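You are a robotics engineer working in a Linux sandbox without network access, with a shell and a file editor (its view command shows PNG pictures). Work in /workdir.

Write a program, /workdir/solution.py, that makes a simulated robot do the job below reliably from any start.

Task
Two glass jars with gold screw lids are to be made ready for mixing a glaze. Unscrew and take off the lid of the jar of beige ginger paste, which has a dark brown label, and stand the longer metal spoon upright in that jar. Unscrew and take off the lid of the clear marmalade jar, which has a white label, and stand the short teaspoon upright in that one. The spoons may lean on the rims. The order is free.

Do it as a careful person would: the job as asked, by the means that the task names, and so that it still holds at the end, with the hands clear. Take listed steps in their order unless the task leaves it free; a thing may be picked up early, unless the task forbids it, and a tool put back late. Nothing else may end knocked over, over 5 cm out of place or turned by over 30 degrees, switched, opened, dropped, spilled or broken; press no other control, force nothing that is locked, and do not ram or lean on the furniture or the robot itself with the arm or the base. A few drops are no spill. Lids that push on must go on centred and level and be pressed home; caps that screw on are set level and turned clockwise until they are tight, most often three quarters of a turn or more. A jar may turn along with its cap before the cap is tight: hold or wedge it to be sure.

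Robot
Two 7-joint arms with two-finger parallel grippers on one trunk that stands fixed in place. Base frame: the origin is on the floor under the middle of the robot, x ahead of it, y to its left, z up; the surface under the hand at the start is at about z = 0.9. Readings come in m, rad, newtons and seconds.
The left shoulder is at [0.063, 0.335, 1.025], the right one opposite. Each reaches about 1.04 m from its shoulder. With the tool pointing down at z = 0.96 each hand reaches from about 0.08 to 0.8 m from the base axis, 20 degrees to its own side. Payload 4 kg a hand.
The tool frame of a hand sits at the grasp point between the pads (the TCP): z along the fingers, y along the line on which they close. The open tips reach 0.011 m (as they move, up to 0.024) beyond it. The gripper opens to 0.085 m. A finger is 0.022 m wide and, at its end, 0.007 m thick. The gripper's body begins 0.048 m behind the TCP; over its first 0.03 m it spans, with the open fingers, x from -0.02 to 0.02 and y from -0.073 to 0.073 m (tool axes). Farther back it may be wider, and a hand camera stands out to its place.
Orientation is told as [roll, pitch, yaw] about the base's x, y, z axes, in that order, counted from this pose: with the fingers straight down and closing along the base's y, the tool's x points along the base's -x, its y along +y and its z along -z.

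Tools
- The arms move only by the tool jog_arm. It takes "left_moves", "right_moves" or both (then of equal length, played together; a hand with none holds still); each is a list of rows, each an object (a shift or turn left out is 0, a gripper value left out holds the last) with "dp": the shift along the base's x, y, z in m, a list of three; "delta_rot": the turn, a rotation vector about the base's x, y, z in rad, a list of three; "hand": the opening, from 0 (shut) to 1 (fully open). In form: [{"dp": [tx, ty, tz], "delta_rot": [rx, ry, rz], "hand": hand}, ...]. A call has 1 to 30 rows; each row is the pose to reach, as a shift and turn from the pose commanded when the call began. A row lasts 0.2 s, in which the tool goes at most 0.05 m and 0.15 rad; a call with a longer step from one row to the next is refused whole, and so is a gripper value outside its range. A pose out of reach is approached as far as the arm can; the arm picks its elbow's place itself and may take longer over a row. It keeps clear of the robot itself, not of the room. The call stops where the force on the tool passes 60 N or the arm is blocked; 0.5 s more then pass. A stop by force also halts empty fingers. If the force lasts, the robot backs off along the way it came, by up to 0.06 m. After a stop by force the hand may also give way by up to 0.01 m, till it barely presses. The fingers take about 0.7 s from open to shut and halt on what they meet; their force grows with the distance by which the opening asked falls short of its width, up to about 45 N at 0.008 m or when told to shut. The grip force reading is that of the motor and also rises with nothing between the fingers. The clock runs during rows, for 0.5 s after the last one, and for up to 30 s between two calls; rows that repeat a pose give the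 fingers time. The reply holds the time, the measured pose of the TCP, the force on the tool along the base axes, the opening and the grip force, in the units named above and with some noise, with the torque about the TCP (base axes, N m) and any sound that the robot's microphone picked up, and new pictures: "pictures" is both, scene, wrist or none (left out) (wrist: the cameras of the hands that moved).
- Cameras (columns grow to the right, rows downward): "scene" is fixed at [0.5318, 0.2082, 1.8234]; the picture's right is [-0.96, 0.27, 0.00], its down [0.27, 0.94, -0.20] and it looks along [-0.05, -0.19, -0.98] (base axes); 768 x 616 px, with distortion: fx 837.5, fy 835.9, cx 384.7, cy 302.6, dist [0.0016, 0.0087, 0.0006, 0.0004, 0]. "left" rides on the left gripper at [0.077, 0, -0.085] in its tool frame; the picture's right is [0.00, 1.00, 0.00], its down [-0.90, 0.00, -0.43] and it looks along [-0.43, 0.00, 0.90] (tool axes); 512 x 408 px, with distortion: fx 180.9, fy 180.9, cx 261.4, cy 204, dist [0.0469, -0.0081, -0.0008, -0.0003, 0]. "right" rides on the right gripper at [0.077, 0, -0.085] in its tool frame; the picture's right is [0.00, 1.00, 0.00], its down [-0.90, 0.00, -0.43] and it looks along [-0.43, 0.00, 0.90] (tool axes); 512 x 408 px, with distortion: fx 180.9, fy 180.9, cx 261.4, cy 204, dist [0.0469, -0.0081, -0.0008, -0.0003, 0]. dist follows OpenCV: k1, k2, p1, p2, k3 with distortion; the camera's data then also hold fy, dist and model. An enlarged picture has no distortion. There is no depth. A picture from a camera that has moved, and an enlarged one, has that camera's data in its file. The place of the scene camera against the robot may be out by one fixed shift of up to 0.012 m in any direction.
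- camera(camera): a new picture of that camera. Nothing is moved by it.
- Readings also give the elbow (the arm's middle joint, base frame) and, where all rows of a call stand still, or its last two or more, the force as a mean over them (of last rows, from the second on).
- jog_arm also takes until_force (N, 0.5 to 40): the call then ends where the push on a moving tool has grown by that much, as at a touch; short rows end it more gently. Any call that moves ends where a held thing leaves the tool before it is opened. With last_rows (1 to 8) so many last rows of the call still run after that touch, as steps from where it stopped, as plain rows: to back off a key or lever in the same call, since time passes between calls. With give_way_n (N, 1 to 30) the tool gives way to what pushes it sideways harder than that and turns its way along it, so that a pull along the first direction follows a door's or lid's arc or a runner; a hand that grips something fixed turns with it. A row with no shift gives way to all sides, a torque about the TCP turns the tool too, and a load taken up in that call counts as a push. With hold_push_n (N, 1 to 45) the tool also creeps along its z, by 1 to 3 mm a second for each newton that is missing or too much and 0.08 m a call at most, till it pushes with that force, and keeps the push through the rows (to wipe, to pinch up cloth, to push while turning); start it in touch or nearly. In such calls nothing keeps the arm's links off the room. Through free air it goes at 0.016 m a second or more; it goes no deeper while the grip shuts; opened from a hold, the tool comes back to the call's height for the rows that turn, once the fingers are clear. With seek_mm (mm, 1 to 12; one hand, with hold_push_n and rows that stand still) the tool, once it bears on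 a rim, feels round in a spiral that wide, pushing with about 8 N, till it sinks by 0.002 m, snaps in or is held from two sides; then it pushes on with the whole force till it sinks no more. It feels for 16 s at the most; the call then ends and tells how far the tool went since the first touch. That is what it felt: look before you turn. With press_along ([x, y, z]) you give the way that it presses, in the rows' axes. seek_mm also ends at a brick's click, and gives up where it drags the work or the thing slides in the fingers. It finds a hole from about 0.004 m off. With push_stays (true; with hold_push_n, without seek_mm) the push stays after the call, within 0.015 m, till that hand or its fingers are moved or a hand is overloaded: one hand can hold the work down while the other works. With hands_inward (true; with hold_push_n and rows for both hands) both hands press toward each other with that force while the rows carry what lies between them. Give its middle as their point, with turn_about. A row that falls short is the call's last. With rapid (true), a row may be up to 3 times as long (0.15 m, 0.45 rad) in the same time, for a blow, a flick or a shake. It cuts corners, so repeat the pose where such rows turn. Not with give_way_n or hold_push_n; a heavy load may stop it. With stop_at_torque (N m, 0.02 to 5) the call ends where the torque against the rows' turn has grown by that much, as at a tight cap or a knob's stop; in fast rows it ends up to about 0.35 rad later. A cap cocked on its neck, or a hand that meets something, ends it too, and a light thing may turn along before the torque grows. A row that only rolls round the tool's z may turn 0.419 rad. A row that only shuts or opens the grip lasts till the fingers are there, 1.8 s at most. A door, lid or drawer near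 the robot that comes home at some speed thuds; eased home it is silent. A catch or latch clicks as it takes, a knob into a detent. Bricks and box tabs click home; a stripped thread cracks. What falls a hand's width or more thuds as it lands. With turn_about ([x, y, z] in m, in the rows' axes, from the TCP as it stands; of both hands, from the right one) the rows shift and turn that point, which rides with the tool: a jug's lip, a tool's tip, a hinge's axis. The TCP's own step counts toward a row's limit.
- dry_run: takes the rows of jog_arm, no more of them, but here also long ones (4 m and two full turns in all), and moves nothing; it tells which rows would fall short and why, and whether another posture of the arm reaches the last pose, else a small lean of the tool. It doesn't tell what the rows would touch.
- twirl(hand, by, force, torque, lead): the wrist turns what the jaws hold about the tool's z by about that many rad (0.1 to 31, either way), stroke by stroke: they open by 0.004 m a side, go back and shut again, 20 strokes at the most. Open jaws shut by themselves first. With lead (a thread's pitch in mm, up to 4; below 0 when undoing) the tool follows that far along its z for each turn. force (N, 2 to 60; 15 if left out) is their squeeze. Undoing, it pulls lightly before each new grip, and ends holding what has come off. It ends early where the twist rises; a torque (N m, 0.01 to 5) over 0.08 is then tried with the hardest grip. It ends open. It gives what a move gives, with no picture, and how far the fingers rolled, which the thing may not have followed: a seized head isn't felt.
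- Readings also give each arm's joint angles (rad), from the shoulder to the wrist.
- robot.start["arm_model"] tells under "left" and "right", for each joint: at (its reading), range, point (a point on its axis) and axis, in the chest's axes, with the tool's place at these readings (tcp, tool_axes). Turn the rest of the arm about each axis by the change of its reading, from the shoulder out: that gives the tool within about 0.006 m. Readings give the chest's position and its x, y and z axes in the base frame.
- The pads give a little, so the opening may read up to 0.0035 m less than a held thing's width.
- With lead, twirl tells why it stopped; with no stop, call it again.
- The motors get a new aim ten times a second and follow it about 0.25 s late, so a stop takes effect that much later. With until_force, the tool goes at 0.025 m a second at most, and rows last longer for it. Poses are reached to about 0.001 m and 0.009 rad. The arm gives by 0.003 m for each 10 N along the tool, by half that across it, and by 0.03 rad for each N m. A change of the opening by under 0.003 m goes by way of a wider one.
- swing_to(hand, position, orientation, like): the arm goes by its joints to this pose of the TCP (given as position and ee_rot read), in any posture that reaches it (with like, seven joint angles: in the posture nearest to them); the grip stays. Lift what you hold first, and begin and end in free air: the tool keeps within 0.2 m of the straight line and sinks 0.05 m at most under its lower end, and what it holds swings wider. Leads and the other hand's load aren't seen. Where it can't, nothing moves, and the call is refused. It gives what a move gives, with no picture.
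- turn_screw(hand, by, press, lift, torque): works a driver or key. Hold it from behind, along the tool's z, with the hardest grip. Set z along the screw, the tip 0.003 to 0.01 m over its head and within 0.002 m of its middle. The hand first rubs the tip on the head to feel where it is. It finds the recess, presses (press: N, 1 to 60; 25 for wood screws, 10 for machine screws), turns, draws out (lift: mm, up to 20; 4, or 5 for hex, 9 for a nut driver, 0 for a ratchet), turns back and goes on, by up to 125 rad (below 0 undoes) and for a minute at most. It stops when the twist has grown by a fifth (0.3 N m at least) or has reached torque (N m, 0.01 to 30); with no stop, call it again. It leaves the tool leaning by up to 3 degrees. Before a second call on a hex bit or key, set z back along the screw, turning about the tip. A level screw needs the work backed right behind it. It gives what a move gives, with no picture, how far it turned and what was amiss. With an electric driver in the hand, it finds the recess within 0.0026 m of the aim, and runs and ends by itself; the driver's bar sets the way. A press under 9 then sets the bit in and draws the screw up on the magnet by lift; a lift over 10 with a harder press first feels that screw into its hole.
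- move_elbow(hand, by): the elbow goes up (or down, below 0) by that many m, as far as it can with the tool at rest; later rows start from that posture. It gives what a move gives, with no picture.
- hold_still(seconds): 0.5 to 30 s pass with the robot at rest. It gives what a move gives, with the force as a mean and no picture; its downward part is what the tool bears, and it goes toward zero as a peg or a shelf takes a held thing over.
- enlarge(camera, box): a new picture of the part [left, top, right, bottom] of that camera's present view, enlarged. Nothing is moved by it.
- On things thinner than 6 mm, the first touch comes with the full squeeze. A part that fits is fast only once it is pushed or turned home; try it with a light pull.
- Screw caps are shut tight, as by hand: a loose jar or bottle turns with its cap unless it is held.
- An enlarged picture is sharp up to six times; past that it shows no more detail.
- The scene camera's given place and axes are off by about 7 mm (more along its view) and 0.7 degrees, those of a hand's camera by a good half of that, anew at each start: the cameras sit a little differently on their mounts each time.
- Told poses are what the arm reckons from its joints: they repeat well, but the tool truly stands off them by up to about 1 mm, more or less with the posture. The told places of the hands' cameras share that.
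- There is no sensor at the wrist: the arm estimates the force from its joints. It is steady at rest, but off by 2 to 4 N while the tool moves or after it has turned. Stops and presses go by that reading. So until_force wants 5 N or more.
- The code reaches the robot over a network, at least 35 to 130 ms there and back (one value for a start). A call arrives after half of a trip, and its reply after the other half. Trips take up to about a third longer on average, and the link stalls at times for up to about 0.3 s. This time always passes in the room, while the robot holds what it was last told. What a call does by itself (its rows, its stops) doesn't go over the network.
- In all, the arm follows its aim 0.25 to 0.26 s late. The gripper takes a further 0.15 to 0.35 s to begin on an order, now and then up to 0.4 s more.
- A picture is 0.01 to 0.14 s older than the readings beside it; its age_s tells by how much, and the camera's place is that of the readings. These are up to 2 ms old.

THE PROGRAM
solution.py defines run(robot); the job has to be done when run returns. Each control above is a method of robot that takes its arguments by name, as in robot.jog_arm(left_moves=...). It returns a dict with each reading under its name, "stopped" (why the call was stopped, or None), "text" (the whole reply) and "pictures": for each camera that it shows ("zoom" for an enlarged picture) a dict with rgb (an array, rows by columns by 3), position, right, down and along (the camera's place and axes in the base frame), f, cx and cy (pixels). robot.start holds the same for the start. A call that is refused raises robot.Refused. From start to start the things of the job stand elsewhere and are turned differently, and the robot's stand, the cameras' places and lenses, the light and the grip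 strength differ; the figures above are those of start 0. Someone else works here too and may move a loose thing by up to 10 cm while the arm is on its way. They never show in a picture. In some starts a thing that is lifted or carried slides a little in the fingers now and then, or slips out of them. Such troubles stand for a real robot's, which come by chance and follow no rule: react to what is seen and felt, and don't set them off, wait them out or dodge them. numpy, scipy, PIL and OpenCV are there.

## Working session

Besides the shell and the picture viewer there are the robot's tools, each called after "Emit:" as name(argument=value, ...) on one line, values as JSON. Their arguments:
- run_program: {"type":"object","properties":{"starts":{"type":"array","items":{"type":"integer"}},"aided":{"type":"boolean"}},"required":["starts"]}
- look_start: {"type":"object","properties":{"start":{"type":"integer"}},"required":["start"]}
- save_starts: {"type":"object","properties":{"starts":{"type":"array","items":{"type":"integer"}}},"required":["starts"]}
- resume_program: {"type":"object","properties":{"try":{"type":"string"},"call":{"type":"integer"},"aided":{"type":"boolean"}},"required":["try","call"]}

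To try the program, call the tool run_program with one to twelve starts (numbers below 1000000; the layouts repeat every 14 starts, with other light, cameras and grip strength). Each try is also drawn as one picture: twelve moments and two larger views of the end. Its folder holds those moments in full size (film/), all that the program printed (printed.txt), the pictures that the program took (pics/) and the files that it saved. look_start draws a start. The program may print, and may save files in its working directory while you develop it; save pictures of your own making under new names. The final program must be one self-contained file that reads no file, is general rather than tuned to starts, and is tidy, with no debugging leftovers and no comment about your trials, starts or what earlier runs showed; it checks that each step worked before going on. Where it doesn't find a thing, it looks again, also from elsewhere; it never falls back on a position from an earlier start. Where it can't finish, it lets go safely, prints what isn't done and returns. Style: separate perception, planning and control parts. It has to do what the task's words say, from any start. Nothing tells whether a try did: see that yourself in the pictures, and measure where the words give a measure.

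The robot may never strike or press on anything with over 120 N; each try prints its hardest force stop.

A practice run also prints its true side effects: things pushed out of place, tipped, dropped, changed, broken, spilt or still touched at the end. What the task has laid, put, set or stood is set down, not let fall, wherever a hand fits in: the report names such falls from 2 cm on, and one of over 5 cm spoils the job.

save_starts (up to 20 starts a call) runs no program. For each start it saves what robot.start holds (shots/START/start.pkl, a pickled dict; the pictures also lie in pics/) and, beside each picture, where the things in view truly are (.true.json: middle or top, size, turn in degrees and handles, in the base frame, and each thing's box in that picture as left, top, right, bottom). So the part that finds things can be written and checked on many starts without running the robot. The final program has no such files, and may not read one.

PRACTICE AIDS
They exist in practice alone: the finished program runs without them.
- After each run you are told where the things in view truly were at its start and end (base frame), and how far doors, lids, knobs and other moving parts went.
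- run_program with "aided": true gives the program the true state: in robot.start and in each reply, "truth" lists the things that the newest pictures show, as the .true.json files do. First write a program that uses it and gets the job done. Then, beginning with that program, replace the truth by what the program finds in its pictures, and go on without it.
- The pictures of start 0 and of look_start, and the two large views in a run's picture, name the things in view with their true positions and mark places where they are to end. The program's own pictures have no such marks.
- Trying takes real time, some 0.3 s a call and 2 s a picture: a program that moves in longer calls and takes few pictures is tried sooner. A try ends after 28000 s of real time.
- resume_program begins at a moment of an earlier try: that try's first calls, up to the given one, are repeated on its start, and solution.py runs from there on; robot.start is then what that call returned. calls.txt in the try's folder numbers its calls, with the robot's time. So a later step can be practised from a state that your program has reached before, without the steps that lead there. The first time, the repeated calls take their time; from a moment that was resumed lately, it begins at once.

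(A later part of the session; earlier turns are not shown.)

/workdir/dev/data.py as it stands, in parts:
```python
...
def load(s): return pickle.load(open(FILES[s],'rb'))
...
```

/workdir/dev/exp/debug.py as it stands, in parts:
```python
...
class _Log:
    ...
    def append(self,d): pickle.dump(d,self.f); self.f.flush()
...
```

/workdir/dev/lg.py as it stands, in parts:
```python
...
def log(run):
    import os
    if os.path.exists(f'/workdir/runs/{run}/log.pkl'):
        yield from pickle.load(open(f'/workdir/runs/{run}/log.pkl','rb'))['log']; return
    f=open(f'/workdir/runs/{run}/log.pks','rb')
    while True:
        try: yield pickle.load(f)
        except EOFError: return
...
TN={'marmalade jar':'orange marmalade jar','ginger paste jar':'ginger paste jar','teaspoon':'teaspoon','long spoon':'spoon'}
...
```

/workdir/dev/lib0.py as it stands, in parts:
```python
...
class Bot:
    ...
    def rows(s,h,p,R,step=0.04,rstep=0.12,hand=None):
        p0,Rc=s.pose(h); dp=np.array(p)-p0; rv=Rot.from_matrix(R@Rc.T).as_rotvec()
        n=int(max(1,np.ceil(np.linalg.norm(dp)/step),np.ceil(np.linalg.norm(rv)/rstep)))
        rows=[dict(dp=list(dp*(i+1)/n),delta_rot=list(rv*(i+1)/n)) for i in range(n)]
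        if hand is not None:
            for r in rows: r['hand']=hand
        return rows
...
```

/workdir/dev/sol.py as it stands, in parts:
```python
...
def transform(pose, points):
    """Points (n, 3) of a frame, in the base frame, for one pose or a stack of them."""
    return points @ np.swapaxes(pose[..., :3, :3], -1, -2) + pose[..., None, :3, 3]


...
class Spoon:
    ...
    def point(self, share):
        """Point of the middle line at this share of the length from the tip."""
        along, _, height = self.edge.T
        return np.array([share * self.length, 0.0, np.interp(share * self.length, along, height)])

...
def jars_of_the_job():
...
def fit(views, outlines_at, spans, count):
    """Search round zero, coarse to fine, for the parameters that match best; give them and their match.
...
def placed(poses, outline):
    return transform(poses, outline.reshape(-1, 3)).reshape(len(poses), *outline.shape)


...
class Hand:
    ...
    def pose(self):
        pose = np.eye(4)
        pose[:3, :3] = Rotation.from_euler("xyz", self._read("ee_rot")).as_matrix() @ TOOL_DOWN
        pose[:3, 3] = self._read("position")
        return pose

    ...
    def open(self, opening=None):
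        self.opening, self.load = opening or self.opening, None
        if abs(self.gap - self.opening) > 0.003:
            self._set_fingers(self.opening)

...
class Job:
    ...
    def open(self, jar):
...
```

```bash
cd /workdir; cat dev/src/30_hand.py dev/src/32_body.py; cat dev/v_held.py dev/lg.py dev/exp/debug.py
```

```text
# ======================================================================================
# Control
# ======================================================================================

GUARD = 12.0        # the push (N) that ends a move close to things


class Hand:
    """One arm with its gripper and camera."""

    def __init__(self, robot, side, readings):
        self.robot, self.side, self.readings = robot, side, readings
        self.arm = Arm(robot.start, side)
        self.aim = self.pose            # the commanded pose, from which rows are counted
        self.mount_error = None         # true less told place of the camera, in the tool frame
        self.opening = WIDE             # to which the fingers go when they let go
        self.engaged = False            # whether the fingers may be round something
        self.load = None
        self._least_gap = 0.0           # under which the load is gone
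        picture = robot.start["pictures"][side]
        self._picture_size = np.array(picture["rgb"].shape[1::-1])
        self._projection = np.array([[picture["f"], 0, picture["cx"]], [0, picture["f"], picture["cy"]], [0, 0, 1]]
                                    ) @ [picture["right"], picture["down"], picture["along"]] @ self.aim[:3, :3]

    @property
    def pose(self):
        pose = np.eye(4)
        pose[:3, :3] = Rotation.from_euler("xyz", self._read("ee_rot")).as_matrix() @ TOOL_DOWN
        pose[:3, 3] = self._read("position")
        return pose

    @property
    def joints(self):
        return self._read("joint angles")

    @property
    def gap(self):
        return float(self._read("finger_gap"))

    def tool_balls(self):
        return np.vstack([hand_balls(self.gap)] + ([self.load.balls()] if self.load else []))

    def balls(self):
        return self.arm.balls(self.joints[None], self.tool_balls())

    def _read(self, name):
        return np.array(self.readings[f"{self.side}_{name}"])

    def _call(self, control, **arguments):
        try:
            reply = getattr(self.robot, control)(**arguments)
        except self.robot.Refused as refusal:
            raise Setback(f"{control} was refused: {refusal}") from None
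        self.readings.update(reply)
        return reply

    def _arrived(self, goal, reply):
        """Note the new commanded pose; tell whether the call ran to its goal."""
        miss = np.linalg.inv(goal) @ self.pose
        arrived = (not reply["stopped"] and np.linalg.norm(miss[:3, 3]) < 0.012
                   and Rotation.from_matrix(miss[:3, :3]).magnitude() < 0.08)
        self.aim = goal if arrived else self.pose
        self.check_load()
        return arrived

    def _fell_short(self):
        return Setback(f"the {self.side} hand fell short: {self.readings['stopped'] or 'out of reach'}")

    def move(self, goal, speed=0.12, guarded=False):
        """Go straight to a pose; tell whether the tool got there."""
        shift = goal[:3, 3] - self.aim[:3, 3]
        turn = Rotation.from_matrix(goal[:3, :3] @ self.aim[:3, :3].T).as_rotvec()
        count = int(np.ceil(max(np.linalg.norm(shift) / (0.2 * speed), np.linalg.norm(turn) / 0.12, 1)))
        if count > 30:
            halfway = shifted(turned(self.aim, turn / 2, self.aim[:3, 3]), shift / 2)
            return self.move(halfway, speed, guarded) and self.move(goal, speed, guarded)
        rows = [{"dp": list(shift * share), "delta_rot": list(turn * share)}
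                for share in np.arange(1, count + 1) / count]
        guard = {"until_force": GUARD} if guarded else {}
        return self._arrived(goal, self._call("jog_arm", **{f"{self.side}_moves": rows}, **guard))

    def go(self, goal, speed=0.12, guarded=False):
        """Go straight to a pose that has to be reached; a hand that has given way needs a second move."""
        if not self.move(goal, speed, guarded) and (self.readings["stopped"] or not self.move(goal, speed, guarded)):
            raise self._fell_short()

    def swing(self, joints):
        """Go by the joints to a posture, in legs short enough to keep to the straight way."""
        start = self.joints
        legs = int(np.ceil(max(np.abs(joints - start)[:6].max() / 0.8, 1)))
        for first, last in itertools.pairwise(np.linspace(start, joints, legs + 1)):
            *on_the_way, goal = self.arm.forward(np.linspace(first, last, 5)[1:])[0]
            angles = Rotation.from_matrix(goal[:3, :3] @ TOOL_DOWN).as_euler("xyz")
            try:
                reply = self._call("swing_to", hand=self.side, position=list(goal[:3, 3]),
                                   orientation=list(angles), like=list(last))
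            except Setback:
                for pose in (*on_the_way, goal):
                    self.go(pose)
            else:
                if not self._arrived(goal, reply):
                    raise self._fell_short()

    def _set_fingers(self, opening):
        reply = self._call("jog_arm", **{f"{self.side}_moves": [{"hand": opening / WIDE}]})
        if reply["stopped"]:
            self.aim = self.pose

    def open(self, opening=None):
        self.opening, self.load = opening or self.opening, None
        if abs(self.gap - self.opening) > 0.003:
            self._set_fingers(self.opening)

    def shut(self):
        """Shut the fingers; give the gap at which they end."""
        self._set_fingers(0.0)
        return self.gap

    def shut_on(self, name, least, most):
        if not least < self.shut() < most:
            raise Setback(f"the {self.side} hand did not get hold of the {name} (gap {self.gap:.4f})")

    def carry(self, load, width):
        """Note that the hand is free to take away a load that it has gripped at this width."""
        self.load, self._least_gap, self.engaged = load, max(width - 0.008, 0.0015), False
        self.check_load()

    def check_load(self):
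        if self.load and self.gap < self._least_gap:
            name, self.load = self.load.name, None
            raise Setback(f"the {name} slipped out of the {self.side} hand")

    def let_go(self, opening=None):
        """Open the fingers and draw them back."""
        self.open(opening)
        self.engaged = False
        self.go(backed(self.aim, 0.065), guarded=True)

    def picture(self, point=None, size=None):
        """The camera's whole picture, or an enlarged one of a patch of this size round a point."""
        if point is not None:
            column, row, depth = self._projection @ (transform(np.linalg.inv(self.pose), point[None])[0] - CAMERA)
            half = self._picture_size * max(0.22 * size / max(depth, 0.01), 0.09)
            if (2 * half < 0.9 * self._picture_size).all():
                middle = np.clip(np.array([column, row]) / depth, half, self._picture_size - half)
                box = [int(value) for value in (*(middle - half), *(middle + half))]
                return self._call("enlarge", camera=self.side, box=box)["pictures"]["zoom"]
        return self._call("camera", camera=self.side)["pictures"][self.side]


class Body:
    """Both arms: moves that heed the scene and each other, and views from their cameras."""

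    def __init__(self, robot):
        readings = dict(robot.start)
        self.hands = {side: Hand(robot, side, readings) for side in SIDES}
        self.planner = Planner({side: hand.arm for side, hand in self.hands.items()})

    def other(self, hand):
        return self.hands[OTHER[hand.side]]

    def travel(self, hand, posture):
        if np.abs(posture - hand.joints).max() > 0.03:
            for stop in self.planner.route(hand.side, hand.joints, posture, hand.tool_balls(),
                                           self.other(hand).balls()):
                hand.swing(stop)

    def park(self, hand):
        self.travel(hand, self.planner.parked[hand.side])

    def park_both(self):
        """Park the arms in whichever order is possible."""
        first, second = self.hands.values()
        with suppress(Setback):
            self.park(first)
        self.park(second)
        self.park(first)

    def begin(self, way, opening=None):
        """Bring a hand to the first pose of its way; an empty one with this opening."""
        hand = self.hands[way.side]
        if opening:
            hand.open(opening)
        self.travel(hand, way.postures[0])
        hand.go(way.poses[0])
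        return hand

    def reach(self, way, steps, opening, look):
        """Go so many steps along a way, each after a look; give the hand and the way's corrected poses.

        `look` tells how the thing has moved from where the way was planned for."""
        hand = self.begin(way, opening)
        for step in range(1, steps + 1):
            poses = look(hand) @ way.poses
            hand.engaged = True
            hand.go(poses[step], guarded=True)
        return hand, poses

    def put_down(self, hand, keep_away=()):
        """Set a hand's load on a free patch of counter; give the place."""
        way = plan_putting_down(self.planner, hand.side, hand.joints, hand.load,
                                self.other(hand).balls(), keep_away)
        self.begin(way)
        hand.engaged = True
        hand.move(way.poses[1], guarded=True)
        place = at_height((hand.pose @ hand.load.pose)[:3, 3], COUNTER)
        hand.let_go()
        return place

    def shot(self, hand, point=None, size=None):
        """A picture, the tool's pose, and the balls that cover the robot in it."""
        picture = hand.picture(point, size)
        other, fingers = self.other(hand), finger_balls(hand.gap)
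        centres, radii = other.arm.balls(other.joints[None], hand_balls(other.gap))
        return picture, hand.pose, (np.vstack([centres[0], transform(hand.pose, fingers[:, :3])]),
                                    np.concatenate([radii, fingers[:, 3]]))

    @staticmethod
    def view_of(hand, shot):
        picture, pose, balls = shot
        return View(picture, picture["position"] + pose[:3, :3] @ hand.mount_error, balls)

    def view(self, hand, point, size):
        return self.view_of(hand, self.shot(hand, point, size))


from lg import *
ims=[]
for run,times in [(a.split(':')[0],[int(t) for t in a.split(':')[1].split(',')]) for a in sys.argv[1:]]:
    for e in log(run):
        if e['kind']=='spoon' and round(e['time']) in times and abs(e['normal'][2])<.9999:
            sp=[j.spoon for j in jars_of_the_job() if j.spoon.name==e['name']][0]
            for v in mk(e['views']):
                im=v.rgb.copy(); im[np.isfinite(v.sight)&(v.sight<np.median(v.project(transform(e['guess'],sp.edge))[1]))]//=2
                draw(im,v,transform(e['guess'],sp.outline(.008)[:,0]),(0,255,0)); draw(im,v,transform(e['result'],sp.outline(.008)[:,0]),(255,0,0)); ims.append(im)
show(ims,4)
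from data import *
import sol
from sol import *
def log(run):
    import os
    if os.path.exists(f'/workdir/runs/{run}/log.pkl'):
        yield from pickle.load(open(f'/workdir/runs/{run}/log.pkl','rb'))['log']; return
    f=open(f'/workdir/runs/{run}/log.pks','rb')
    while True:
        try: yield pickle.load(f)
        except EOFError: return
def mk(ds):
    out=[]
    for d in ds:
        v=View.__new__(View); v.__dict__.update(d); v.sight=v.sight.astype('f4'); v._edges={}; out.append(v)
    return out
TN={'marmalade jar':'orange marmalade jar','ginger paste jar':'ginger paste jar','teaspoon':'teaspoon','long spoon':'spoon'}
def tplace(e): return at_height(e['truth'][TN[e['name']]]['centre'],COUNTER)
def draw(im,v,pts,col=(255,0,0),k=1):
    px,d=v.project(pts.reshape(-1,3))
    for p in px:
        if abs(p)<5000: cv2.circle(im,(int(round(p.real*k)),int(round(p.imag*k))),1,col,-1)


# ---------------- debugging wrapper (practice only)
import pickle, time as _time
import resource
class _Log:
    f=open('log.pks','wb')
    def append(self,d): pickle.dump(d,self.f); self.f.flush()
_LOG=_Log(); _ST={'rd':None,'truth':{}}; _F=open('log.txt','w')
def _say(*a):
    print(f"{_ST['rd']['time']:.0f}s #{_ST.get('n',0)}",*a,file=_F,flush=True)
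_NAMES={'marmalade jar':'orange marmalade jar','ginger paste jar':'ginger paste jar','teaspoon':'teaspoon','long spoon':'spoon'}
_call0=Hand._call
def _call(self,control,**a):
    _ST['rd']=self.readings; _ST['n']=_ST.get('n',0)+1
    r=_call0(self,control,**a)
    _ST['truth'].update({t['name']:dict(t,at=self.readings['time']) for t in r.get('truth',[])})
    if r.get('stopped'): _say('STOP',self.side,control,r['stopped'][:90])
    for l in r['text'].split('\n'):
        if 'sound' in l.lower() or 'heard' in l.lower(): _say('SOUND',l[:100])
    return r
Hand._call=_call
def _bare(vs):
    import copy
    out=[copy.copy(v) for v in vs]
    for v in out: v._edges={}; v.sight=v.sight.astype(np.float16)
    return [v.__dict__ for v in out]
_fj=fit_jar
def fit_jar(views,jar,place,closed,reach):
    p,s=_fj(views,jar,place,closed,reach); t=_ST['truth'].get(_NAMES[jar.name])
    if len(views)>1: return p,s
    _say('jar',jar.name[:4],'closed' if closed else 'open',len(views),f'score {s:.2f} shift',((p-place)[:2]*1000).round(1),'err',((p-t['centre'])[:2]*1000).round(1) if t else None)
    _LOG.append(dict(kind='jar',name=jar.name,views=_bare(views),guess=place,closed=closed,result=p,score=s,truth=dict(_ST['truth']),time=_ST['rd']['time']))
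    return p,s
_fjs=find_jars
def find_jars(views,jars,taken):
    R=_fjs(views,jars,taken)
    for j,(s,p,c) in zip(jars,R):
        t=_ST['truth'].get(_NAMES[j.name]); _say('find',j.name[:4],'closed' if c else 'open',len(views),f'{s:.2f} err',((p-t['centre'])[:2]*1000).round(1) if t and p is not None else p)
    _LOG.append(dict(kind='find',views=_bare(views),result=R,truth=dict(_ST['truth']),time=_ST['rd']['time']))
    return R
_fs=fit_spoon
def fit_spoon(views,spoon,pose,normal,reach,swing):
    p,s=_fs(views,spoon,pose,normal,reach,swing); t=_ST['truth'].get(_NAMES[spoon.name])
    if reach<.002: _ST['un']=s; return p,s
    def e(P): return (P[:3,:3].T@((P@[spoon.length/2,0,.0475*spoon.length,1])[:3]-t['centre'])*1000).round(0) if t else None
    _say('spoon',spoon.name[:4]+'^v'[spoon.bowl_down],'lying' if normal is UP else 'held',len(views),('' if normal is UP else f"unmoved {_ST['un']:.2f}"),f'score {s:.2f} turn {np.degrees(Rotation.from_matrix(p[:3,:3]@pose[:3,:3].T).magnitude()):.1f} err',e(pose),'->',e(p))
    _LOG.append(dict(kind='spoon',name=spoon.name,views=_bare(views),guess=pose,normal=np.array(normal),reach=reach,swing=swing,result=p,score=s,truth=dict(_ST['truth']),time=_ST['rd']['time']))
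    return p,s
_pc=point_cloud
def point_cloud(views):
    _ST['pcv']=views; return _pc(views)
_sh=sees_handle
def sees_handle(cloud,scene,jar):
    r=_sh(cloud,scene,jar); t=_ST['truth'].get(_NAMES[jar.spoon.name]); _say('handle',r,len(cloud),t and (t['centre'],t['tilt'],t['foot_top_z']))
    _LOG.append(dict(kind='handle',name=jar.name,views=_bare(_ST['pcv']),cloud=cloud,place=jar.place,result=r,truth=dict(_ST['truth']),time=_ST['rd']['time']))
    return r
_si=Scene.__init__
def _sinit(self,cloud,border,jars):
    _si(self,cloud,border,jars)
    _LOG.append(dict(kind='scene',cloud=cloud.astype('f4'),border=border,places=[j.place for j in jars],spoons=[j.spoon.pose for j in jars],truth=dict(_ST['truth']),time=_ST['rd']['time']))
Scene.__init__=_sinit
def _wrap(cls,name,show=lambda self,*a:''):
    f=getattr(cls,name)
    def g(self,*a,**k):
        if _ST['rd']: _say('>',name,show(self,*a))
        return f(self,*a,**k)
    setattr(cls,name,g)
def _desc(self,w,*a):
    z=w.poses[0][:3,2]; return f"{w.side} {w.poses[0][:3,3].round(3)} dir {np.degrees(bearing(-z)):.0f} tilt {np.degrees(np.arccos(np.clip(-z[2],-1,1))):.0f} cost {w.cost:.1f}"
_wrap(Body,'begin',_desc); _wrap(Lookout,'survey',lambda self:f'rss {resource.getrusage(0).ru_maxrss//1024}'); _wrap(Body,'put_down')
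for _n in ('open','carry','pick','hand_over','lower_into','clear_hands'): _wrap(Job,_n)
_shut=Hand.shut
def _shut2(self):
    g=_shut(self); _say('shut',self.side,g,'F',self._read('ft_force')); return g
Hand.shut=_shut2
_S0=Setback.__init__
def _S1(self,*a):
    Exception.__init__(self,*a)
    if _ST['rd'] and 'no room to stand' not in a[0]: _say('SETBACK',*a)
Setback.__init__=_S1
import os,re
_K=int(re.search(r'start(\d+)',os.getcwd()).group(1))
_ONCE=set()
def _inject(name,starts,shift):
    f=getattr(Job,name)
    def g(self,*a):
        jar=a[-1]
        if _K in starts and (name,jar.name) not in _ONCE:
            _ONCE.add((name,jar.name)); jar.place=jar.place+shift; _say('INJECT',name)
        return f(self,*a)
    setattr(Job,name,g)
_inject('open',(28,),np.array([-.02,.05,0]))
_inject('lower_into',(33,),np.array([-.03,.04,0]))
_ps=plan_spoon
def plan_spoon(planner,jar):
    if _K in (36,37,38,40) and ('drag',jar.name) not in _ONCE:
        _ONCE.add(('drag',jar.name)); raise Setback('INJECT drag')
    return _ps(planner,jar)
_wrap(Job,'drag',lambda self,sp,w:f"shift {(w.poses[-2]-w.poses[1])[:2,3].round(3)}")
_run=run
Job.ROUNDS=2
def run(robot):
    t=_time.time(); _LOG.append(dict(kind='start',start={k:v for k,v in robot.start.items() if k!='pictures'}))
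    try: _run(robot)
    finally:
        _say('end; real',round(_time.time()-t),'cpu',round(_time.process_time()),'rss',resource.getrusage(0).ru_maxrss//1024)
```

```bash
cd /workdir; ls runs | tr '\n' ' '; echo; for r in runs/02[139]_* runs/030_*; do echo "== $r"; grep -E "held|shut|hand_over|lower_into|SETBACK" $r/log.txt | awk '/hand_over/{f=1} /lower_into/{f=0} f' | cut -c1-130; done | head -220
```

```text
002_start0 003_start0 004_start0 005_start1 006_start0 007_start0 007_start1 007_start11 007_start2 007_start4 007_start5 007_start6 007_start9 008_start1 008_start10 009_start11 009_start12 009_start13 009_start14 009_start16 009_start17 009_start18 009_start5 009_start6 009_start7 009_start8 009_start9 010_start0 010_start6 011_start0 012_start0 013_start0 014_start0 015_start0 015_start1 016_start1 017_start1 018_start10 018_start11 018_start2 018_start5 018_start6 018_start7 019_start11 020_start10 021_start10 021_start12 021_start13 021_start3 021_start4 021_start8 021_start9 022_start3 023_start25 023_start28 023_start29 023_start30 023_start33 023_start34 023_start35 024_start29 025_start29 026_start29 027_start29 028_start29 029_start20 029_start21 029_start22 029_start23 029_start24 029_start26 029_start27 029_start31 030_start31 030_start32 030_start36 030_start37 030_start38 030_start40 
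== runs/021_start10
153s #88 > hand_over 
170s #97 spoon teas^ held 2 unmoved 0.63 score 0.63 turn 0.0 err [ 2. -0. -0.] -> [ 1. -0.  1.]
173s #100 spoon teas^ held 2 unmoved 0.52 score 0.56 turn 1.8 err [ 2. -0. -0.] -> [ 1. -0.  1.]
178s #102 shut right 0.0035 F [-0.4  0.7  2.5]
233s #127 shut left 0.0073 F [-0.3  0.3  0.5]
235s #128 > hand_over 
247s #135 spoon long^ held 2 unmoved 0.38 score 0.41 turn 1.7 err [ 1.  0. -0.] -> [ 3.  0. -3.]
250s #138 spoon long^ held 2 unmoved 0.37 score 0.38 turn 15.2 err [ 1. -0. -0.] -> [ 0. -0. 10.]
254s #140 shut right 0.0035 F [-0.2  0.6  0.6]
427s #240 shut left 0.0693 F [ 2.1 -1.6 -0.4]
437s #245 shut right 0.0607 F [ 0.3 -0.9 -0.4]
452s #255 shut right 0.0607 F [ 0.5 -0.4  1.4]
468s #265 shut right 0.0605 F [ 1.4 -1.  -0.7]
483s #275 shut right 0.0607 F [ 0.4 -0.8  0.5]
542s #303 shut left 0.0073 F [-0.3  0.6 -0.6]
543s #304 > hand_over 
564s #316 spoon teasv held 2 unmoved 0.63 score 0.61 turn 1.9 err [ 1. -0. -1.] -> [ 1. -0. -1.]
567s #319 spoon teasv held 2 unmoved 0.62 score 0.53 turn 10.0 err [ 1. -0. -1.] -> [-0. -0.  5.]
571s #321 shut right 0.0035 F [ 0.3 -2.9  0.1]
818s #451 > hand_over 
839s #462 spoon longv held 2 unmoved 0.49 score 0.50 turn 0.5 err [-1. -1. -1.] -> [ 1. -1. -0.]
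842s #465 spoon longv held 2 unmoved 0.46 score 0.47 turn 0.7 err [-1. -1. -1.] -> [ 2. -1. -0.]
846s #467 shut right 0.0032 F [ 1.5 -3.  -0.6]
== runs/021_start12
290s #169 > hand_over 
310s #178 spoon teas^ held 2 unmoved 0.34 score 0.35 turn 0.1 err [-2.  0. -0.] -> [3. 0. 1.]
313s #181 spoon teas^ held 2 unmoved 0.19 score 0.41 turn 12.8 err [-2.  0. -0.] -> [-21.   0.  15.]
318s #183 shut left 0.0029 F [0.8 1.1 1. ]
578s #341 > hand_over 
608s #353 spoon long^ held 2 unmoved 0.34 score 0.48 turn 0.1 err [ 3. -0.  0.] -> [-2. -0. -2.]
610s #356 spoon long^ held 2 unmoved 0.49 score 0.49 turn 0.5 err [-2. -0. -2.] -> [-0. -0. -2.]
614s #358 shut right 0.0033 F [1.6 1.3 4.9]
== runs/021_start13
268s #152 > hand_over 
283s #159 STOP right jog_arm stopped in row 1 (left hand): the held thing left the tool; the commanded pose is now the 
283s #159 SETBACK the right hand fell short: stopped in row 1 (left hand): the held thing left the tool; the commanded pose is now
283s #159 SETBACK the teaspoon slipped out of the left hand
426s #252 shut left 0.0067 F [-0.1  1.  -0.5]
428s #253 > hand_over 
447s #262 spoon teasv held 2 unmoved 0.56 score 0.40 turn 9.6 err [-4.  0. -2.] -> [-0.  0.  4.]
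449s #265 spoon teasv held 2 unmoved 0.46 score 0.44 turn 6.0 err [-4.  0. -2.] -> [-2.  0.  8.]
454s #267 shut right 0.0041 F [ 2.5 -1.6  0.4]
613s #358 > hand_over 
631s #368 spoon long^ held 2 unmoved 0.30 score 0.34 turn 3.5 err [ 1. -0. -0.] -> [ 5. -0. -3.]
633s #371 spoon long^ held 2 unmoved 0.28 score 0.34 turn 3.2 err [ 1. -0. -0.] -> [ 5. -0. -4.]
637s #373 shut right 0.0036 F [0.2 2.2 2. ]
== runs/021_start3
447s #250 > hand_over 
462s #259 spoon teas^ held 2 unmoved 0.44 score 0.44 turn 0.1 err [-0.  1.  1.] -> [-1.  1.  2.]
465s #262 spoon teas^ held 2 unmoved 0.42 score 0.42 turn 0.5 err [-0.  1.  0.] -> [-0.  1.  0.]
470s #264 shut right 0.0036 F [-1.   3.5  1.2]
712s #388 > hand_over 
723s #391 SETBACK the long spoon slipped out of the left hand
891s #499 shut left 0.0072 F [-0.6  1.5 -0.8]
893s #500 > hand_over 
904s #504 SETBACK swing_to was refused: it found no way there; nothing moved
920s #515 spoon long^ held 2 unmoved 0.44 score 0.46 turn 0.5 err [2. 2. 1.] -> [-3.  2.  2.]
923s #518 spoon long^ held 2 unmoved 0.40 score 0.43 turn 0.4 err [2. 2. 0.] -> [-2.  2.  1.]
927s #520 shut right 0.0028 F [ 1.2 -1.4  0. ]
== runs/021_start4
328s #196 > hand_over 
344s #206 spoon teas^ held 2 unmoved 0.49 score 0.51 turn 1.2 err [ 1.  0. -1.] -> [-0.  0.  2.]
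347s #209 spoon teas^ held 2 unmoved 0.52 score 0.54 turn 2.0 err [ 1.  0. -1.] -> [ 3.  0. -3.]
351s #211 shut right 0.0035 F [0.1 0.8 2. ]
586s #333 > hand_over 
601s #342 spoon long^ held 2 unmoved 0.60 score 0.60 turn 1.1 err [0. 0. 0.] -> [-0.  0.  1.]
604s #345 spoon long^ held 2 unmoved 0.55 score 0.56 turn 1.6 err [0. 0. 0.] -> [1. 0. 0.]
608s #347 shut right 0.0032 F [0.7 1.4 1.1]
== runs/021_start8
389s #236 > hand_over 
408s #246 spoon teas^ held 2 unmoved 0.40 score 0.44 turn 3.4 err [-0.  0. -0.] -> [1. 0. 5.]
410s #249 spoon teas^ held 2 unmoved 0.50 score 0.51 turn 1.9 err [-0.  0. -0.] -> [ 1.  0. -3.]
415s #251 shut right 0.0036 F [2.2 1.3 2.5]
586s #357 > hand_over 
609s #367 spoon long^ held 2 unmoved 0.38 score 0.44 turn 0.6 err [1. 0. 1.] -> [ 2.  0. -3.]
612s #370 spoon long^ held 2 unmoved 0.36 score 0.41 turn 0.9 err [1. 0. 1.] -> [ 2.  0. -3.]
616s #372 shut right 0.0036 F [-0.1 -1.4 -0.1]
== runs/021_start9
267s #149 > hand_over 
278s #151 STOP left swing_to stopped (left hand): the held thing left the tool; the commanded pose is now the measured 
278s #151 SETBACK the teaspoon slipped out of the left hand
433s #248 shut left 0.0065 F [-0.4  0.8 -0.6]
434s #249 > hand_over 
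449s #258 spoon teas^ held 2 unmoved 0.43 score 0.43 turn 1.0 err [ 0.  0. -0.] -> [-1.  0. -1.]
452s #261 spoon teas^ held 2 unmoved 0.54 score 0.28 turn 11.0 err [ 0.  0. -0.] -> [ 10.   0. -19.]
456s #263 shut right 0.0036 F [-3.2 -0.8  1.9]
632s #357 > hand_over 
664s #369 spoon long^ held 2 unmoved 0.05 score 0.37 turn 9.8 err [-8.  0.  0.] -> [ 2.  0. -1.]
666s #372 spoon long^ held 2 unmoved 0.34 score 0.36 turn 1.5 err [ 2.  0. -1.] -> [0. 0. 1.]
671s #374 shut right 0.0036 F [0.3 1.4 0.4]
== runs/023_start25
274s #168 > hand_over 
292s #178 spoon teas^ held 2 unmoved 0.62 score 0.61 turn 1.4 err [ 1. -0.  0.] -> [ 0. -0.  0.]
295s #181 spoon teas^ held 2 unmoved 0.52 score 0.52 turn 0.5 err [ 1. -0.  0.] -> [-0. -0.  2.]
299s #183 shut right 0.0036 F [-2.2  0.1  0.9]
612s #361 > hand_over 
630s #371 spoon long^ held 2 unmoved 0.41 score 0.43 turn 0.8 err [ 2.  1. -0.] -> [-2.  1.  1.]
632s #374 spoon long^ held 2 unmoved 0.40 score 0.45 turn 0.2 err [ 2.  1. -0.] -> [-2.  1.  0.]
637s #376 shut right 0.0036 F [0.8 0.8 1.8]
== runs/023_start28
378s #243 > hand_over 
400s #254 spoon teas^ held 2 unmoved 0.65 score 0.66 turn 0.5 err [ 1. -1. -1.] -> [ 3. -1. -1.]
402s #257 spoon teas^ held 2 unmoved 0.60 score 0.60 turn 0.7 err [ 1. -1. -1.] -> [ 1. -1. -2.]
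406s #259 shut right 0.0037 F [0.3 2.2 1.3]
675s #429 > hand_over 
693s #439 spoon long^ held 2 unmoved 0.40 score 0.52 turn 4.5 err [ 1. -0. -0.] -> [ 2. -0. -2.]
696s #442 spoon long^ held 2 unmoved 0.46 score 0.48 turn 0.1 err [ 2. -0. -2.] -> [ 1. -0.  0.]
700s #444 shut right 0.0037 F [-1.4  1.   1.2]
== runs/023_start29
243s #143 > hand_over 
257s #152 spoon teas^ held 2 unmoved 0.58 score 0.57 turn 0.5 err [ 1. -0.  0.] -> [-0. -0. -0.]
260s #155 spoon teas^ held 2 unmoved 0.53 score 0.53 turn 0.7 err [ 1. -0.  0.] -> [ 1. -0. -1.]
263s #157 shut right 0.0036 F [-0.9  2.   0.7]
543s #314 > hand_over 
543s #315 SETBACK swing_to was refused: it found no way there; nothing moved
573s #328 spoon long^ held 2 unmoved 0.49 score 0.57 turn 0.6 err [-2.  0.  2.] -> [-1.  0. -1.]
576s #331 spoon long^ held 2 unmoved 0.51 score 0.53 turn 0.9 err [-2.  0.  1.] -> [-1.  0. -2.]
580s #333 shut right 0.0033 F [-1.8 -0.2  1. ]
== runs/023_start30
282s #167 > hand_over 
299s #175 spoon teas^ held 2 unmoved 0.42 score 0.48 turn 3.5 err [ 3. -1.  0.] -> [-3. -1.  5.]
302s #178 spoon teas^ held 2 unmoved 0.27 score 0.37 turn 8.6 err [ 3. -1.  0.] -> [-5. -1. 11.]
306s #180 shut left 0.0039 F [2.8 0.5 1.4]
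556s #310 > hand_over 
571s #319 spoon long^ held 2 unmoved 0.51 score 0.51 turn 1.6 err [1. 0. 1.] -> [ 2.  0. -1.]
574s #322 spoon long^ held 2 unmoved 0.49 score 0.49 turn 1.5 err [ 1. -0.  1.] -> [ 0. -0. -0.]
578s #324 shut right 0.0027 F [-1.7  0.6 -0.2]
== runs/023_start33
266s #150 > hand_over 
280s #158 spoon teas^ held 2 unmoved 0.53 score 0.45 turn 5.0 err [0. 1. 0.] -> [-0.  1.  7.]
283s #161 spoon teas^ held 2 unmoved 0.51 score 0.53 turn 0.2 err [0. 1. 0.] -> [ 1.  1. -1.]
287s #163 shut right 0.0036 F [0.7 2.7 2.1]
515s #290 > hand_over 
529s #299 spoon long^ held 2 unmoved 0.44 score 0.44 turn 0.6 err [1. 1. 0.] -> [ 0.  1. -1.]
531s #302 spoon long^ held 2 unmoved 0.41 score 0.39 turn 12.1 err [1. 1. 0.] -> [ 1.  1. 11.]
536s #304 shut right 0.0036 F [-1.7  0.2  0.9]
== runs/023_start34
406s #243 > hand_over 
419s #251 spoon teas^ held 2 unmoved 0.59 score 0.60 turn 1.8 err [ 2.  1. -1.] -> [ 3.  1. -2.]
422s #254 spoon teas^ held 2 unmoved 0.52 score 0.39 turn 4.2 err [ 2.  1. -1.] -> [1. 1. 7.]
426s #256 shut left 0.0036 F [-2.7  1.7  2.3]
739s #438 > hand_over 
756s #447 spoon long^ held 2 unmoved 0.35 score 0.44 turn 0.8 err [ 3.  1. -1.] -> [-1.  1.  3.]
759s #450 spoon long^ held 2 unmoved 0.50 score 0.51 turn 0.4 err [-1.  1.  3.] -> [1. 1. 2.]
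763s #452 shut right 0.0036 F [-0.4 -0.8  0.5]
== runs/023_start35
256s #156 > hand_over 
279s #164 spoon teas^ held 2 unmoved 0.53 score 0.49 turn 3.0 err [ 1.  0. -1.] -> [ 2.  0. -4.]
282s #167 spoon teas^ held 2 unmoved 0.56 score 0.57 turn 1.3 err [ 1.  0. -1.] -> [ 3.  0. -3.]
285s #169 shut right 0.0036 F [-1.1  1.3  1.6]
447s #263 > hand_over 
470s #274 spoon long^ held 2 unmoved 0.47 score 0.48 turn 0.2 err [-2. -0.  1.] -> [-0. -0. -2.]
473s #277 spoon long^ held 2 unmoved 0.37 score 0.43 turn 0.9 err [-2. -0.  1.] -> [ 0. -0. -3.]
477s #279 shut right 0.0036 F [0.1 1.1 0.4]
== runs/029_start20
370s #228 > hand_over 
383s #236 spoon teas^ held 2 unmoved 0.37 score 0.40 turn 1.4 err [-1. -1. -1.] -> [ 0. -1. -1.]
386s #239 spoon teas^ held 2 unmoved 0.39 score 0.40 turn 11.2 err [-1. -1. -1.] -> [-10.  -1.   9.]
389s #241 shut left 0.0035 F [-2.9 -1.3  2.7]
580s #342 > hand_over 
598s #351 spoon long^ held 2 unmoved 0.54 score 0.54 turn 0.2 err [ 2. -1. -1.] -> [ 1. -1.  1.]
600s #354 spoon long^ held 2 unmoved 0.53 score 0.54 turn 1.8 err [ 2. -1. -1.] -> [ 1. -1. -0.]
604s #356 shut right 0.0032 F [ 0.6 -0.1  0.5]
== runs/029_start21
552s #334 > hand_over 
577s #344 spoon teas^ held 2 unmoved 0.47 score 0.49 turn 6.4 err [ 2. -0. -1.] -> [-5. -0.  9.]
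580s #347 spoon teas^ held 2 unmoved 0.41 score 0.47 turn 3.0 err [ 2. -0. -1.] -> [-4. -0.  6.]
584s #349 shut right 0.004 F [-0.2  1.3 -0.2]
890s #539 > hand_over 
914s #551 spoon long^ held 2 unmoved 0.46 score 0.47 turn 0.9 err [ 1.  0. -0.] -> [ 1.  0. -2.]
916s #554 spoon long^ held 2 unmoved 0.44 score 0.44 turn 0.9 err [ 1. -0. -0.] -> [ 1. -0. -2.]
920s #556 shut right 0.0036 F [-2.3  0.9 -0.2]
== runs/029_start22
249s #152 > hand_over 
265s #160 spoon teas^ held 2 unmoved 0.52 score 0.52 turn 0.6 err [ 1.  0. -1.] -> [-0.  0. -1.]
267s #163 spoon teas^ held 2 unmoved 0.50 score 0.50 turn 0.5 err [ 1.  0. -0.] -> [-0.  0.  1.]
272s #165 shut right 0.0037 F [-1.3  3.7  2.3]
431s #260 > hand_over 
457s #270 spoon long^ held 2 unmoved 0.52 score 0.57 turn 1.7 err [-1.  1.  1.] -> [-1.  1.  1.]
460s #273 spoon long^ held 2 unmoved 0.53 score 0.55 turn 1.6 err [-1.  1.  1.] -> [-1.  1.  1.]
464s #275 shut right 0.0033 F [-0.4 -0.1  0.9]
== runs/029_start23
266s #152 > hand_over 
284s #161 spoon teas^ held 2 unmoved 0.44 score 0.41 turn 12.8 err [-2.  0. -0.] -> [-14.   0.  17.]
286s #164 spoon teas^ held 2 unmoved 0.54 score 0.54 turn 2.0 err [-2.  0. -0.] -> [ 0.  0. -1.]
291s #166 shut right 0.0035 F [-3.   0.4  3. ]
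470s #265 > hand_over 
496s #276 spoon long^ held 2 unmoved 0.13 score 0.45 turn 6.5 err [-3.  1.  1.] -> [ 3.  1. -2.]
499s #279 spoon long^ held 2 unmoved 0.44 score 0.44 turn 1.3 err [ 3.  1. -2.] -> [ 4.  1. -0.]
504s #281 shut right 0.0032 F [-0.9  2.1  2.7]
== runs/029_start24
265s #154 > hand_over 
285s #166 spoon teas^ held 2 unmoved 0.64 score 0.74 turn 1.1 err [1. 1. 1.] -> [ 1.  1. -2.]
288s #169 spoon teas^ held 2 unmoved 0.51 score 0.53 turn 1.3 err [ 1.  1. -2.] -> [ 0.  1. -0.]
292s #171 shut right 0.004 F [0.5 4.  2.1]
554s #305 > hand_over 
572s #315 spoon long^ held 2 unmoved 0.55 score 0.64 turn 0.4 err [-1.  0.  1.] -> [-1.  0. -2.]
575s #318 spoon long^ held 2 unmoved 0.59 score 0.59 turn 0.7 err [-1.  0. -2.] -> [-1.  0. -2.]
579s #320 shut right 0.0032 F [ 1.1 -0.2  3.1]
== runs/029_start26
412s #243 > hand_over 
428s #252 spoon teas^ held 2 unmoved 0.56 score 0.56 turn 0.3 err [ 1. -1. -1.] -> [ 1. -1. -2.]
430s #255 spoon teas^ held 2 unmoved 0.51 score 0.50 turn 0.2 err [ 1. -1. -1.] -> [ 1. -1. -2.]
434s #257 shut right 0.0036 F [1.3 3.9 0.1]
604s #355 > hand_over 
627s #366 spoon long^ held 2 unmoved 0.54 score 0.56 turn 1.8 err [ 3. -1. -1.] -> [ 5. -1. -2.]
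629s #369 spoon long^ held 2 unmoved 0.51 score 0.54 turn 1.2 err [ 2. -2. -1.] -> [-1. -2. -2.]
633s #371 shut right 0.0027 F [1.1 2.5 2.2]
== runs/029_start27
267s #155 > hand_over 
283s #164 spoon teas^ held 2 unmoved 0.61 score 0.63 turn 3.2 err [ 1.  1. -0.] -> [-2.  1.  2.]
285s #167 spoon teas^ held 2 unmoved 0.52 score 0.48 turn 8.9 err [ 1.  1. -0.] -> [-5.  1. 10.]
290s #169 shut right 0.0036 F [-1.   2.9  0.2]
453s #264 > hand_over 
475s #274 spoon long^ held 2 unmoved 0.51 score 0.52 turn 0.1 err [2. 0. 0.] -> [0. 0. 1.]
477s #277 spoon long^ held 2 unmoved 0.49 score 0.49 turn 0.1 err [2. 0. 0.] -> [ 1.  0. -1.]
482s #279 shut right 0.0029 F [ 0.3  1.  -0.5]
== runs/029_start31
262s #148 > hand_over 
```

```bash
cd /workdir/dev; cat > t_held0.py <<'E'
from lg import *
for e in log('030_start37'):
    if e['kind']=='spoon' and abs(e['normal'][2])<.9999 and 600<e['time']<700:
        t=e['truth'][TN[e['name']]]; print(e['time'],len(e['views']),{k:v for k,v in t.items() if k not in('box',)}); print(e['guess'].round(2))
E
python3 t_held0.py; grep -E "held|shut|hand_over|lower_into|SETBACK" ../runs/030_start37/log.txt | cut -c1-140 | tail -32
```

```text
659.1 2 {'name': 'spoon', 'centre': [0.527, -0.034, 1.067], 'size': [0.189, 0.039, 0.018], 'yaw': 151.0, 'tilt': 54, 'foot_top_z': [0.985, 1.149], 'handles': [[0.541, -0.042, 1.088]], 'at': 659.1}
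[[ 0.66  0.5  -0.56  0.47]
 [-0.38  0.87  0.32 -0.  ]
 [ 0.64  0.    0.77  1.  ]
 [ 0.    0.    0.    1.  ]]
661.4 2 {'name': 'spoon', 'centre': [0.527, -0.034, 1.067], 'size': [0.189, 0.039, 0.018], 'yaw': 151.0, 'tilt': 54, 'foot_top_z': [0.985, 1.149], 'handles': [[0.541, -0.042, 1.088]], 'at': 661.4}
[[ 0.61  0.5  -0.61  0.5 ]
 [-0.36  0.87  0.35 -0.02]
 [ 0.71  0.    0.71  0.99]
 [ 0.    0.    0.    1.  ]]
196s #123 shut right 0.0603 F [-0.9 -2.7 -0.8]
232s #142 SETBACK INJECT drag
276s #162 shut left 0.0064 F [-1.7  1.9  0.9]
278s #163 SETBACK the teaspoon slipped out of the left hand
424s #268 shut left 0.0064 F [ 0.  -1.5 -0.4]
426s #269 > hand_over 
445s #278 spoon teas^ held 2 unmoved 0.43 score 0.43 turn 0.2 err [ 1.  0. -0.] -> [-0.  0.  2.]
448s #281 spoon teas^ held 2 unmoved 0.45 score 0.36 turn 9.4 err [ 1.  0. -0.] -> [ 2.  0. -8.]
452s #283 shut right 0.0035 F [-1.4  0.7  3.8]
461s #286 > lower_into 
478s #295 spoon teas^ held 1 unmoved 0.58 score 0.77 turn 2.7 err [ 2. -1.  2.] -> [4. 1. 2.]
479s #298 spoon teas^ held 1 unmoved 0.80 score 0.80 turn 0.1 err [3. 1. 3.] -> [3. 1. 3.]
481s #301 spoon teas^ held 1 unmoved 0.77 score 0.77 turn 0.6 err [4. 1. 2.] -> [5. 1. 2.]
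531s #329 shut left 0.0748 F [-0.6 -0.9  0.5]
544s #335 shut right 0.0687 F [-1.5 -0.9 -0.3]
556s #345 shut right 0.0687 F [ 0.   1.7 -1.7]
599s #366 SETBACK INJECT drag
644s #386 shut left 0.0075 F [-0.5 -1.5  0.4]
645s #387 > hand_over 
659s #396 spoon long^ held 2 unmoved 0.24 score 0.44 turn 4.8 err [1. 0. 2.] -> [ 15.   0. -22.]
661s #399 spoon long^ held 2 unmoved 0.34 score 0.45 turn 6.4 err [ 15.   0. -22.] -> [ 21.   0. -12.]
665s #401 shut right 0.0 F [ 1.  -0.3 -1.2]
665s #401 SETBACK the right hand did not get hold of the long spoon (gap 0.0000)
802s #492 shut left 0.0075 F [-1.5 -0.7 -0.5]
804s #493 > hand_over 
824s #503 spoon long^ held 2 unmoved 0.48 score 0.51 turn 1.0 err [4. 1. 0.] -> [ 1.  1. -0.]
826s #506 spoon long^ held 2 unmoved 0.45 score 0.47 turn 1.7 err [4. 0. 0.] -> [6. 0. 0.]
830s #508 shut right 0.0032 F [ 0.5  0.5 -0.4]
840s #511 > lower_into 
860s #521 spoon long^ held 1 unmoved 0.42 score 0.51 turn 1.1 err [ 5. -1. -0.] -> [ 2. -1. -0.]
861s #524 spoon long^ held 1 unmoved 0.51 score 0.51 turn 0.9 err [ 2. -1. -1.] -> [ 2. -1. -1.]
863s #527 spoon long^ held 1 unmoved 0.39 score 0.39 turn 1.0 err [ 1. -0. -0.] -> [ 2.  1. -0.]
```

```bash
cd /workdir/dev; cat > t_held.py <<'E'
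from lg import *
import glob,os,re,time
from scipy.optimize import least_squares
def moved(pose,pivot,normal,rows):
    across=np.cross(normal,pose[:3,0]); across/=np.linalg.norm(across); along=np.cross(across,normal)
    m=np.tile(np.eye(4),(len(rows),1,1)); m[:,:3,:3]=Rotation.from_rotvec(rows[:,2:]*normal).as_matrix()
    m[:,:3,3]=pivot-m[:,:3,:3]@pivot+rows[:,:1]*along+rows[:,1:2]*across
    return m@pose
def cases():
    for r in sorted(glob.glob('/workdir/runs/02[139]_*')+glob.glob('/workdir/runs/030_*')):
        run=os.path.basename(r); txt=open(r+'/log.txt').read().split('\n')
        down=[l.split()[3][-1]=='v' for l in txt if ' held ' in l and ' spoon ' in l and 'unmoved' in l]
        k=0
        for e in log(run):
            if e['kind']=='spoon' and abs(e['normal'][2])<.99999999:
                if k>=len(down): break
                sp=[j.spoon for j in jars_of_the_job() if j.spoon.name==e['name']][0]; sp.bowl_down=down[k]; k+=1
                e['sp']=sp; e['run']=run; yield e
if __name__=='__main__':
    out=[]
    for e in cases():
        t=e['truth'].get(TN[e['name']])
        if not t or abs(t['at']-e['time'])>1.5: continue
        e['truth']=t; out.append(e)
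    pickle.dump(out,open('held_cases.pkl','wb')); print(len(out))
E
python3 t_held.py; ls -la held_cases.pkl
```

```text
283
-rw-r--r-- 1 agent agent 421309804 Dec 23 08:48 held_cases.pkl
```

```bash
cd /workdir/dev; cat > t_held2.py <<'E'
from t_held import *
C=pickle.load(open('held_cases.pkl','rb'))
def ref(e,pivot):
    sp,t=e['sp'],e['truth']; pts=sp.outline()[:,0]; mid=np.array([sp.length/2,0,.0475*sp.length])
    def res(x):
        P=moved(e['guess'],pivot,e['normal'],x[None])[0]; z=transform(P,pts)[:,2]
        return np.r_[(transform(P,mid[None])[0]-t['centre'])*1000,(z.min()-t['foot_top_z'][0])*500,(z.max()-t['foot_top_z'][1])*500,x[1]*200,x[2]*1]
    return least_squares(res,np.zeros(3),x_scale=[.001,.001,.01]).x
def fit2(views,sp,pose,pivot,normal,spans,base=0.0):
    outline=sp.outline(); b=np.array([0,0,base])
    best,s=fit(views,lambda rows,_:placed(moved(pose,pivot,normal,rows+b),outline),spans,7)
    return best+b,s
R=[]
t0=time.time()
for e in C:
    sp=e['sp']; views=mk(e['views']); neck=len(views)==2
    pivot=transform(e['guess'],(sp.neck if neck else sp.point(1-.016/sp.length))[None])[0]
    x=ref(e,pivot)
    r=dict(run=e['run'],time=e['time'],name=sp.name,neck=neck,ref=x,pivot=pivot,guess=e['guess'],normal=e['normal'],sp=sp,old=(e['result'],e['score']))
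    r['un']=fit2(views,sp,e['guess'],pivot,e['normal'],[.001,.001,.01])[1]
    r['fits']=[fit2(views,sp,e['guess'],pivot,e['normal'],[.012,.004,.09],b) for b in np.linspace(-.6,.6,9)]
    R.append(r)
print(time.time()-t0)
pickle.dump(R,open('held_res.pkl','wb'))
E
python3 t_held2.py
```

```text
242.09238934516907
```

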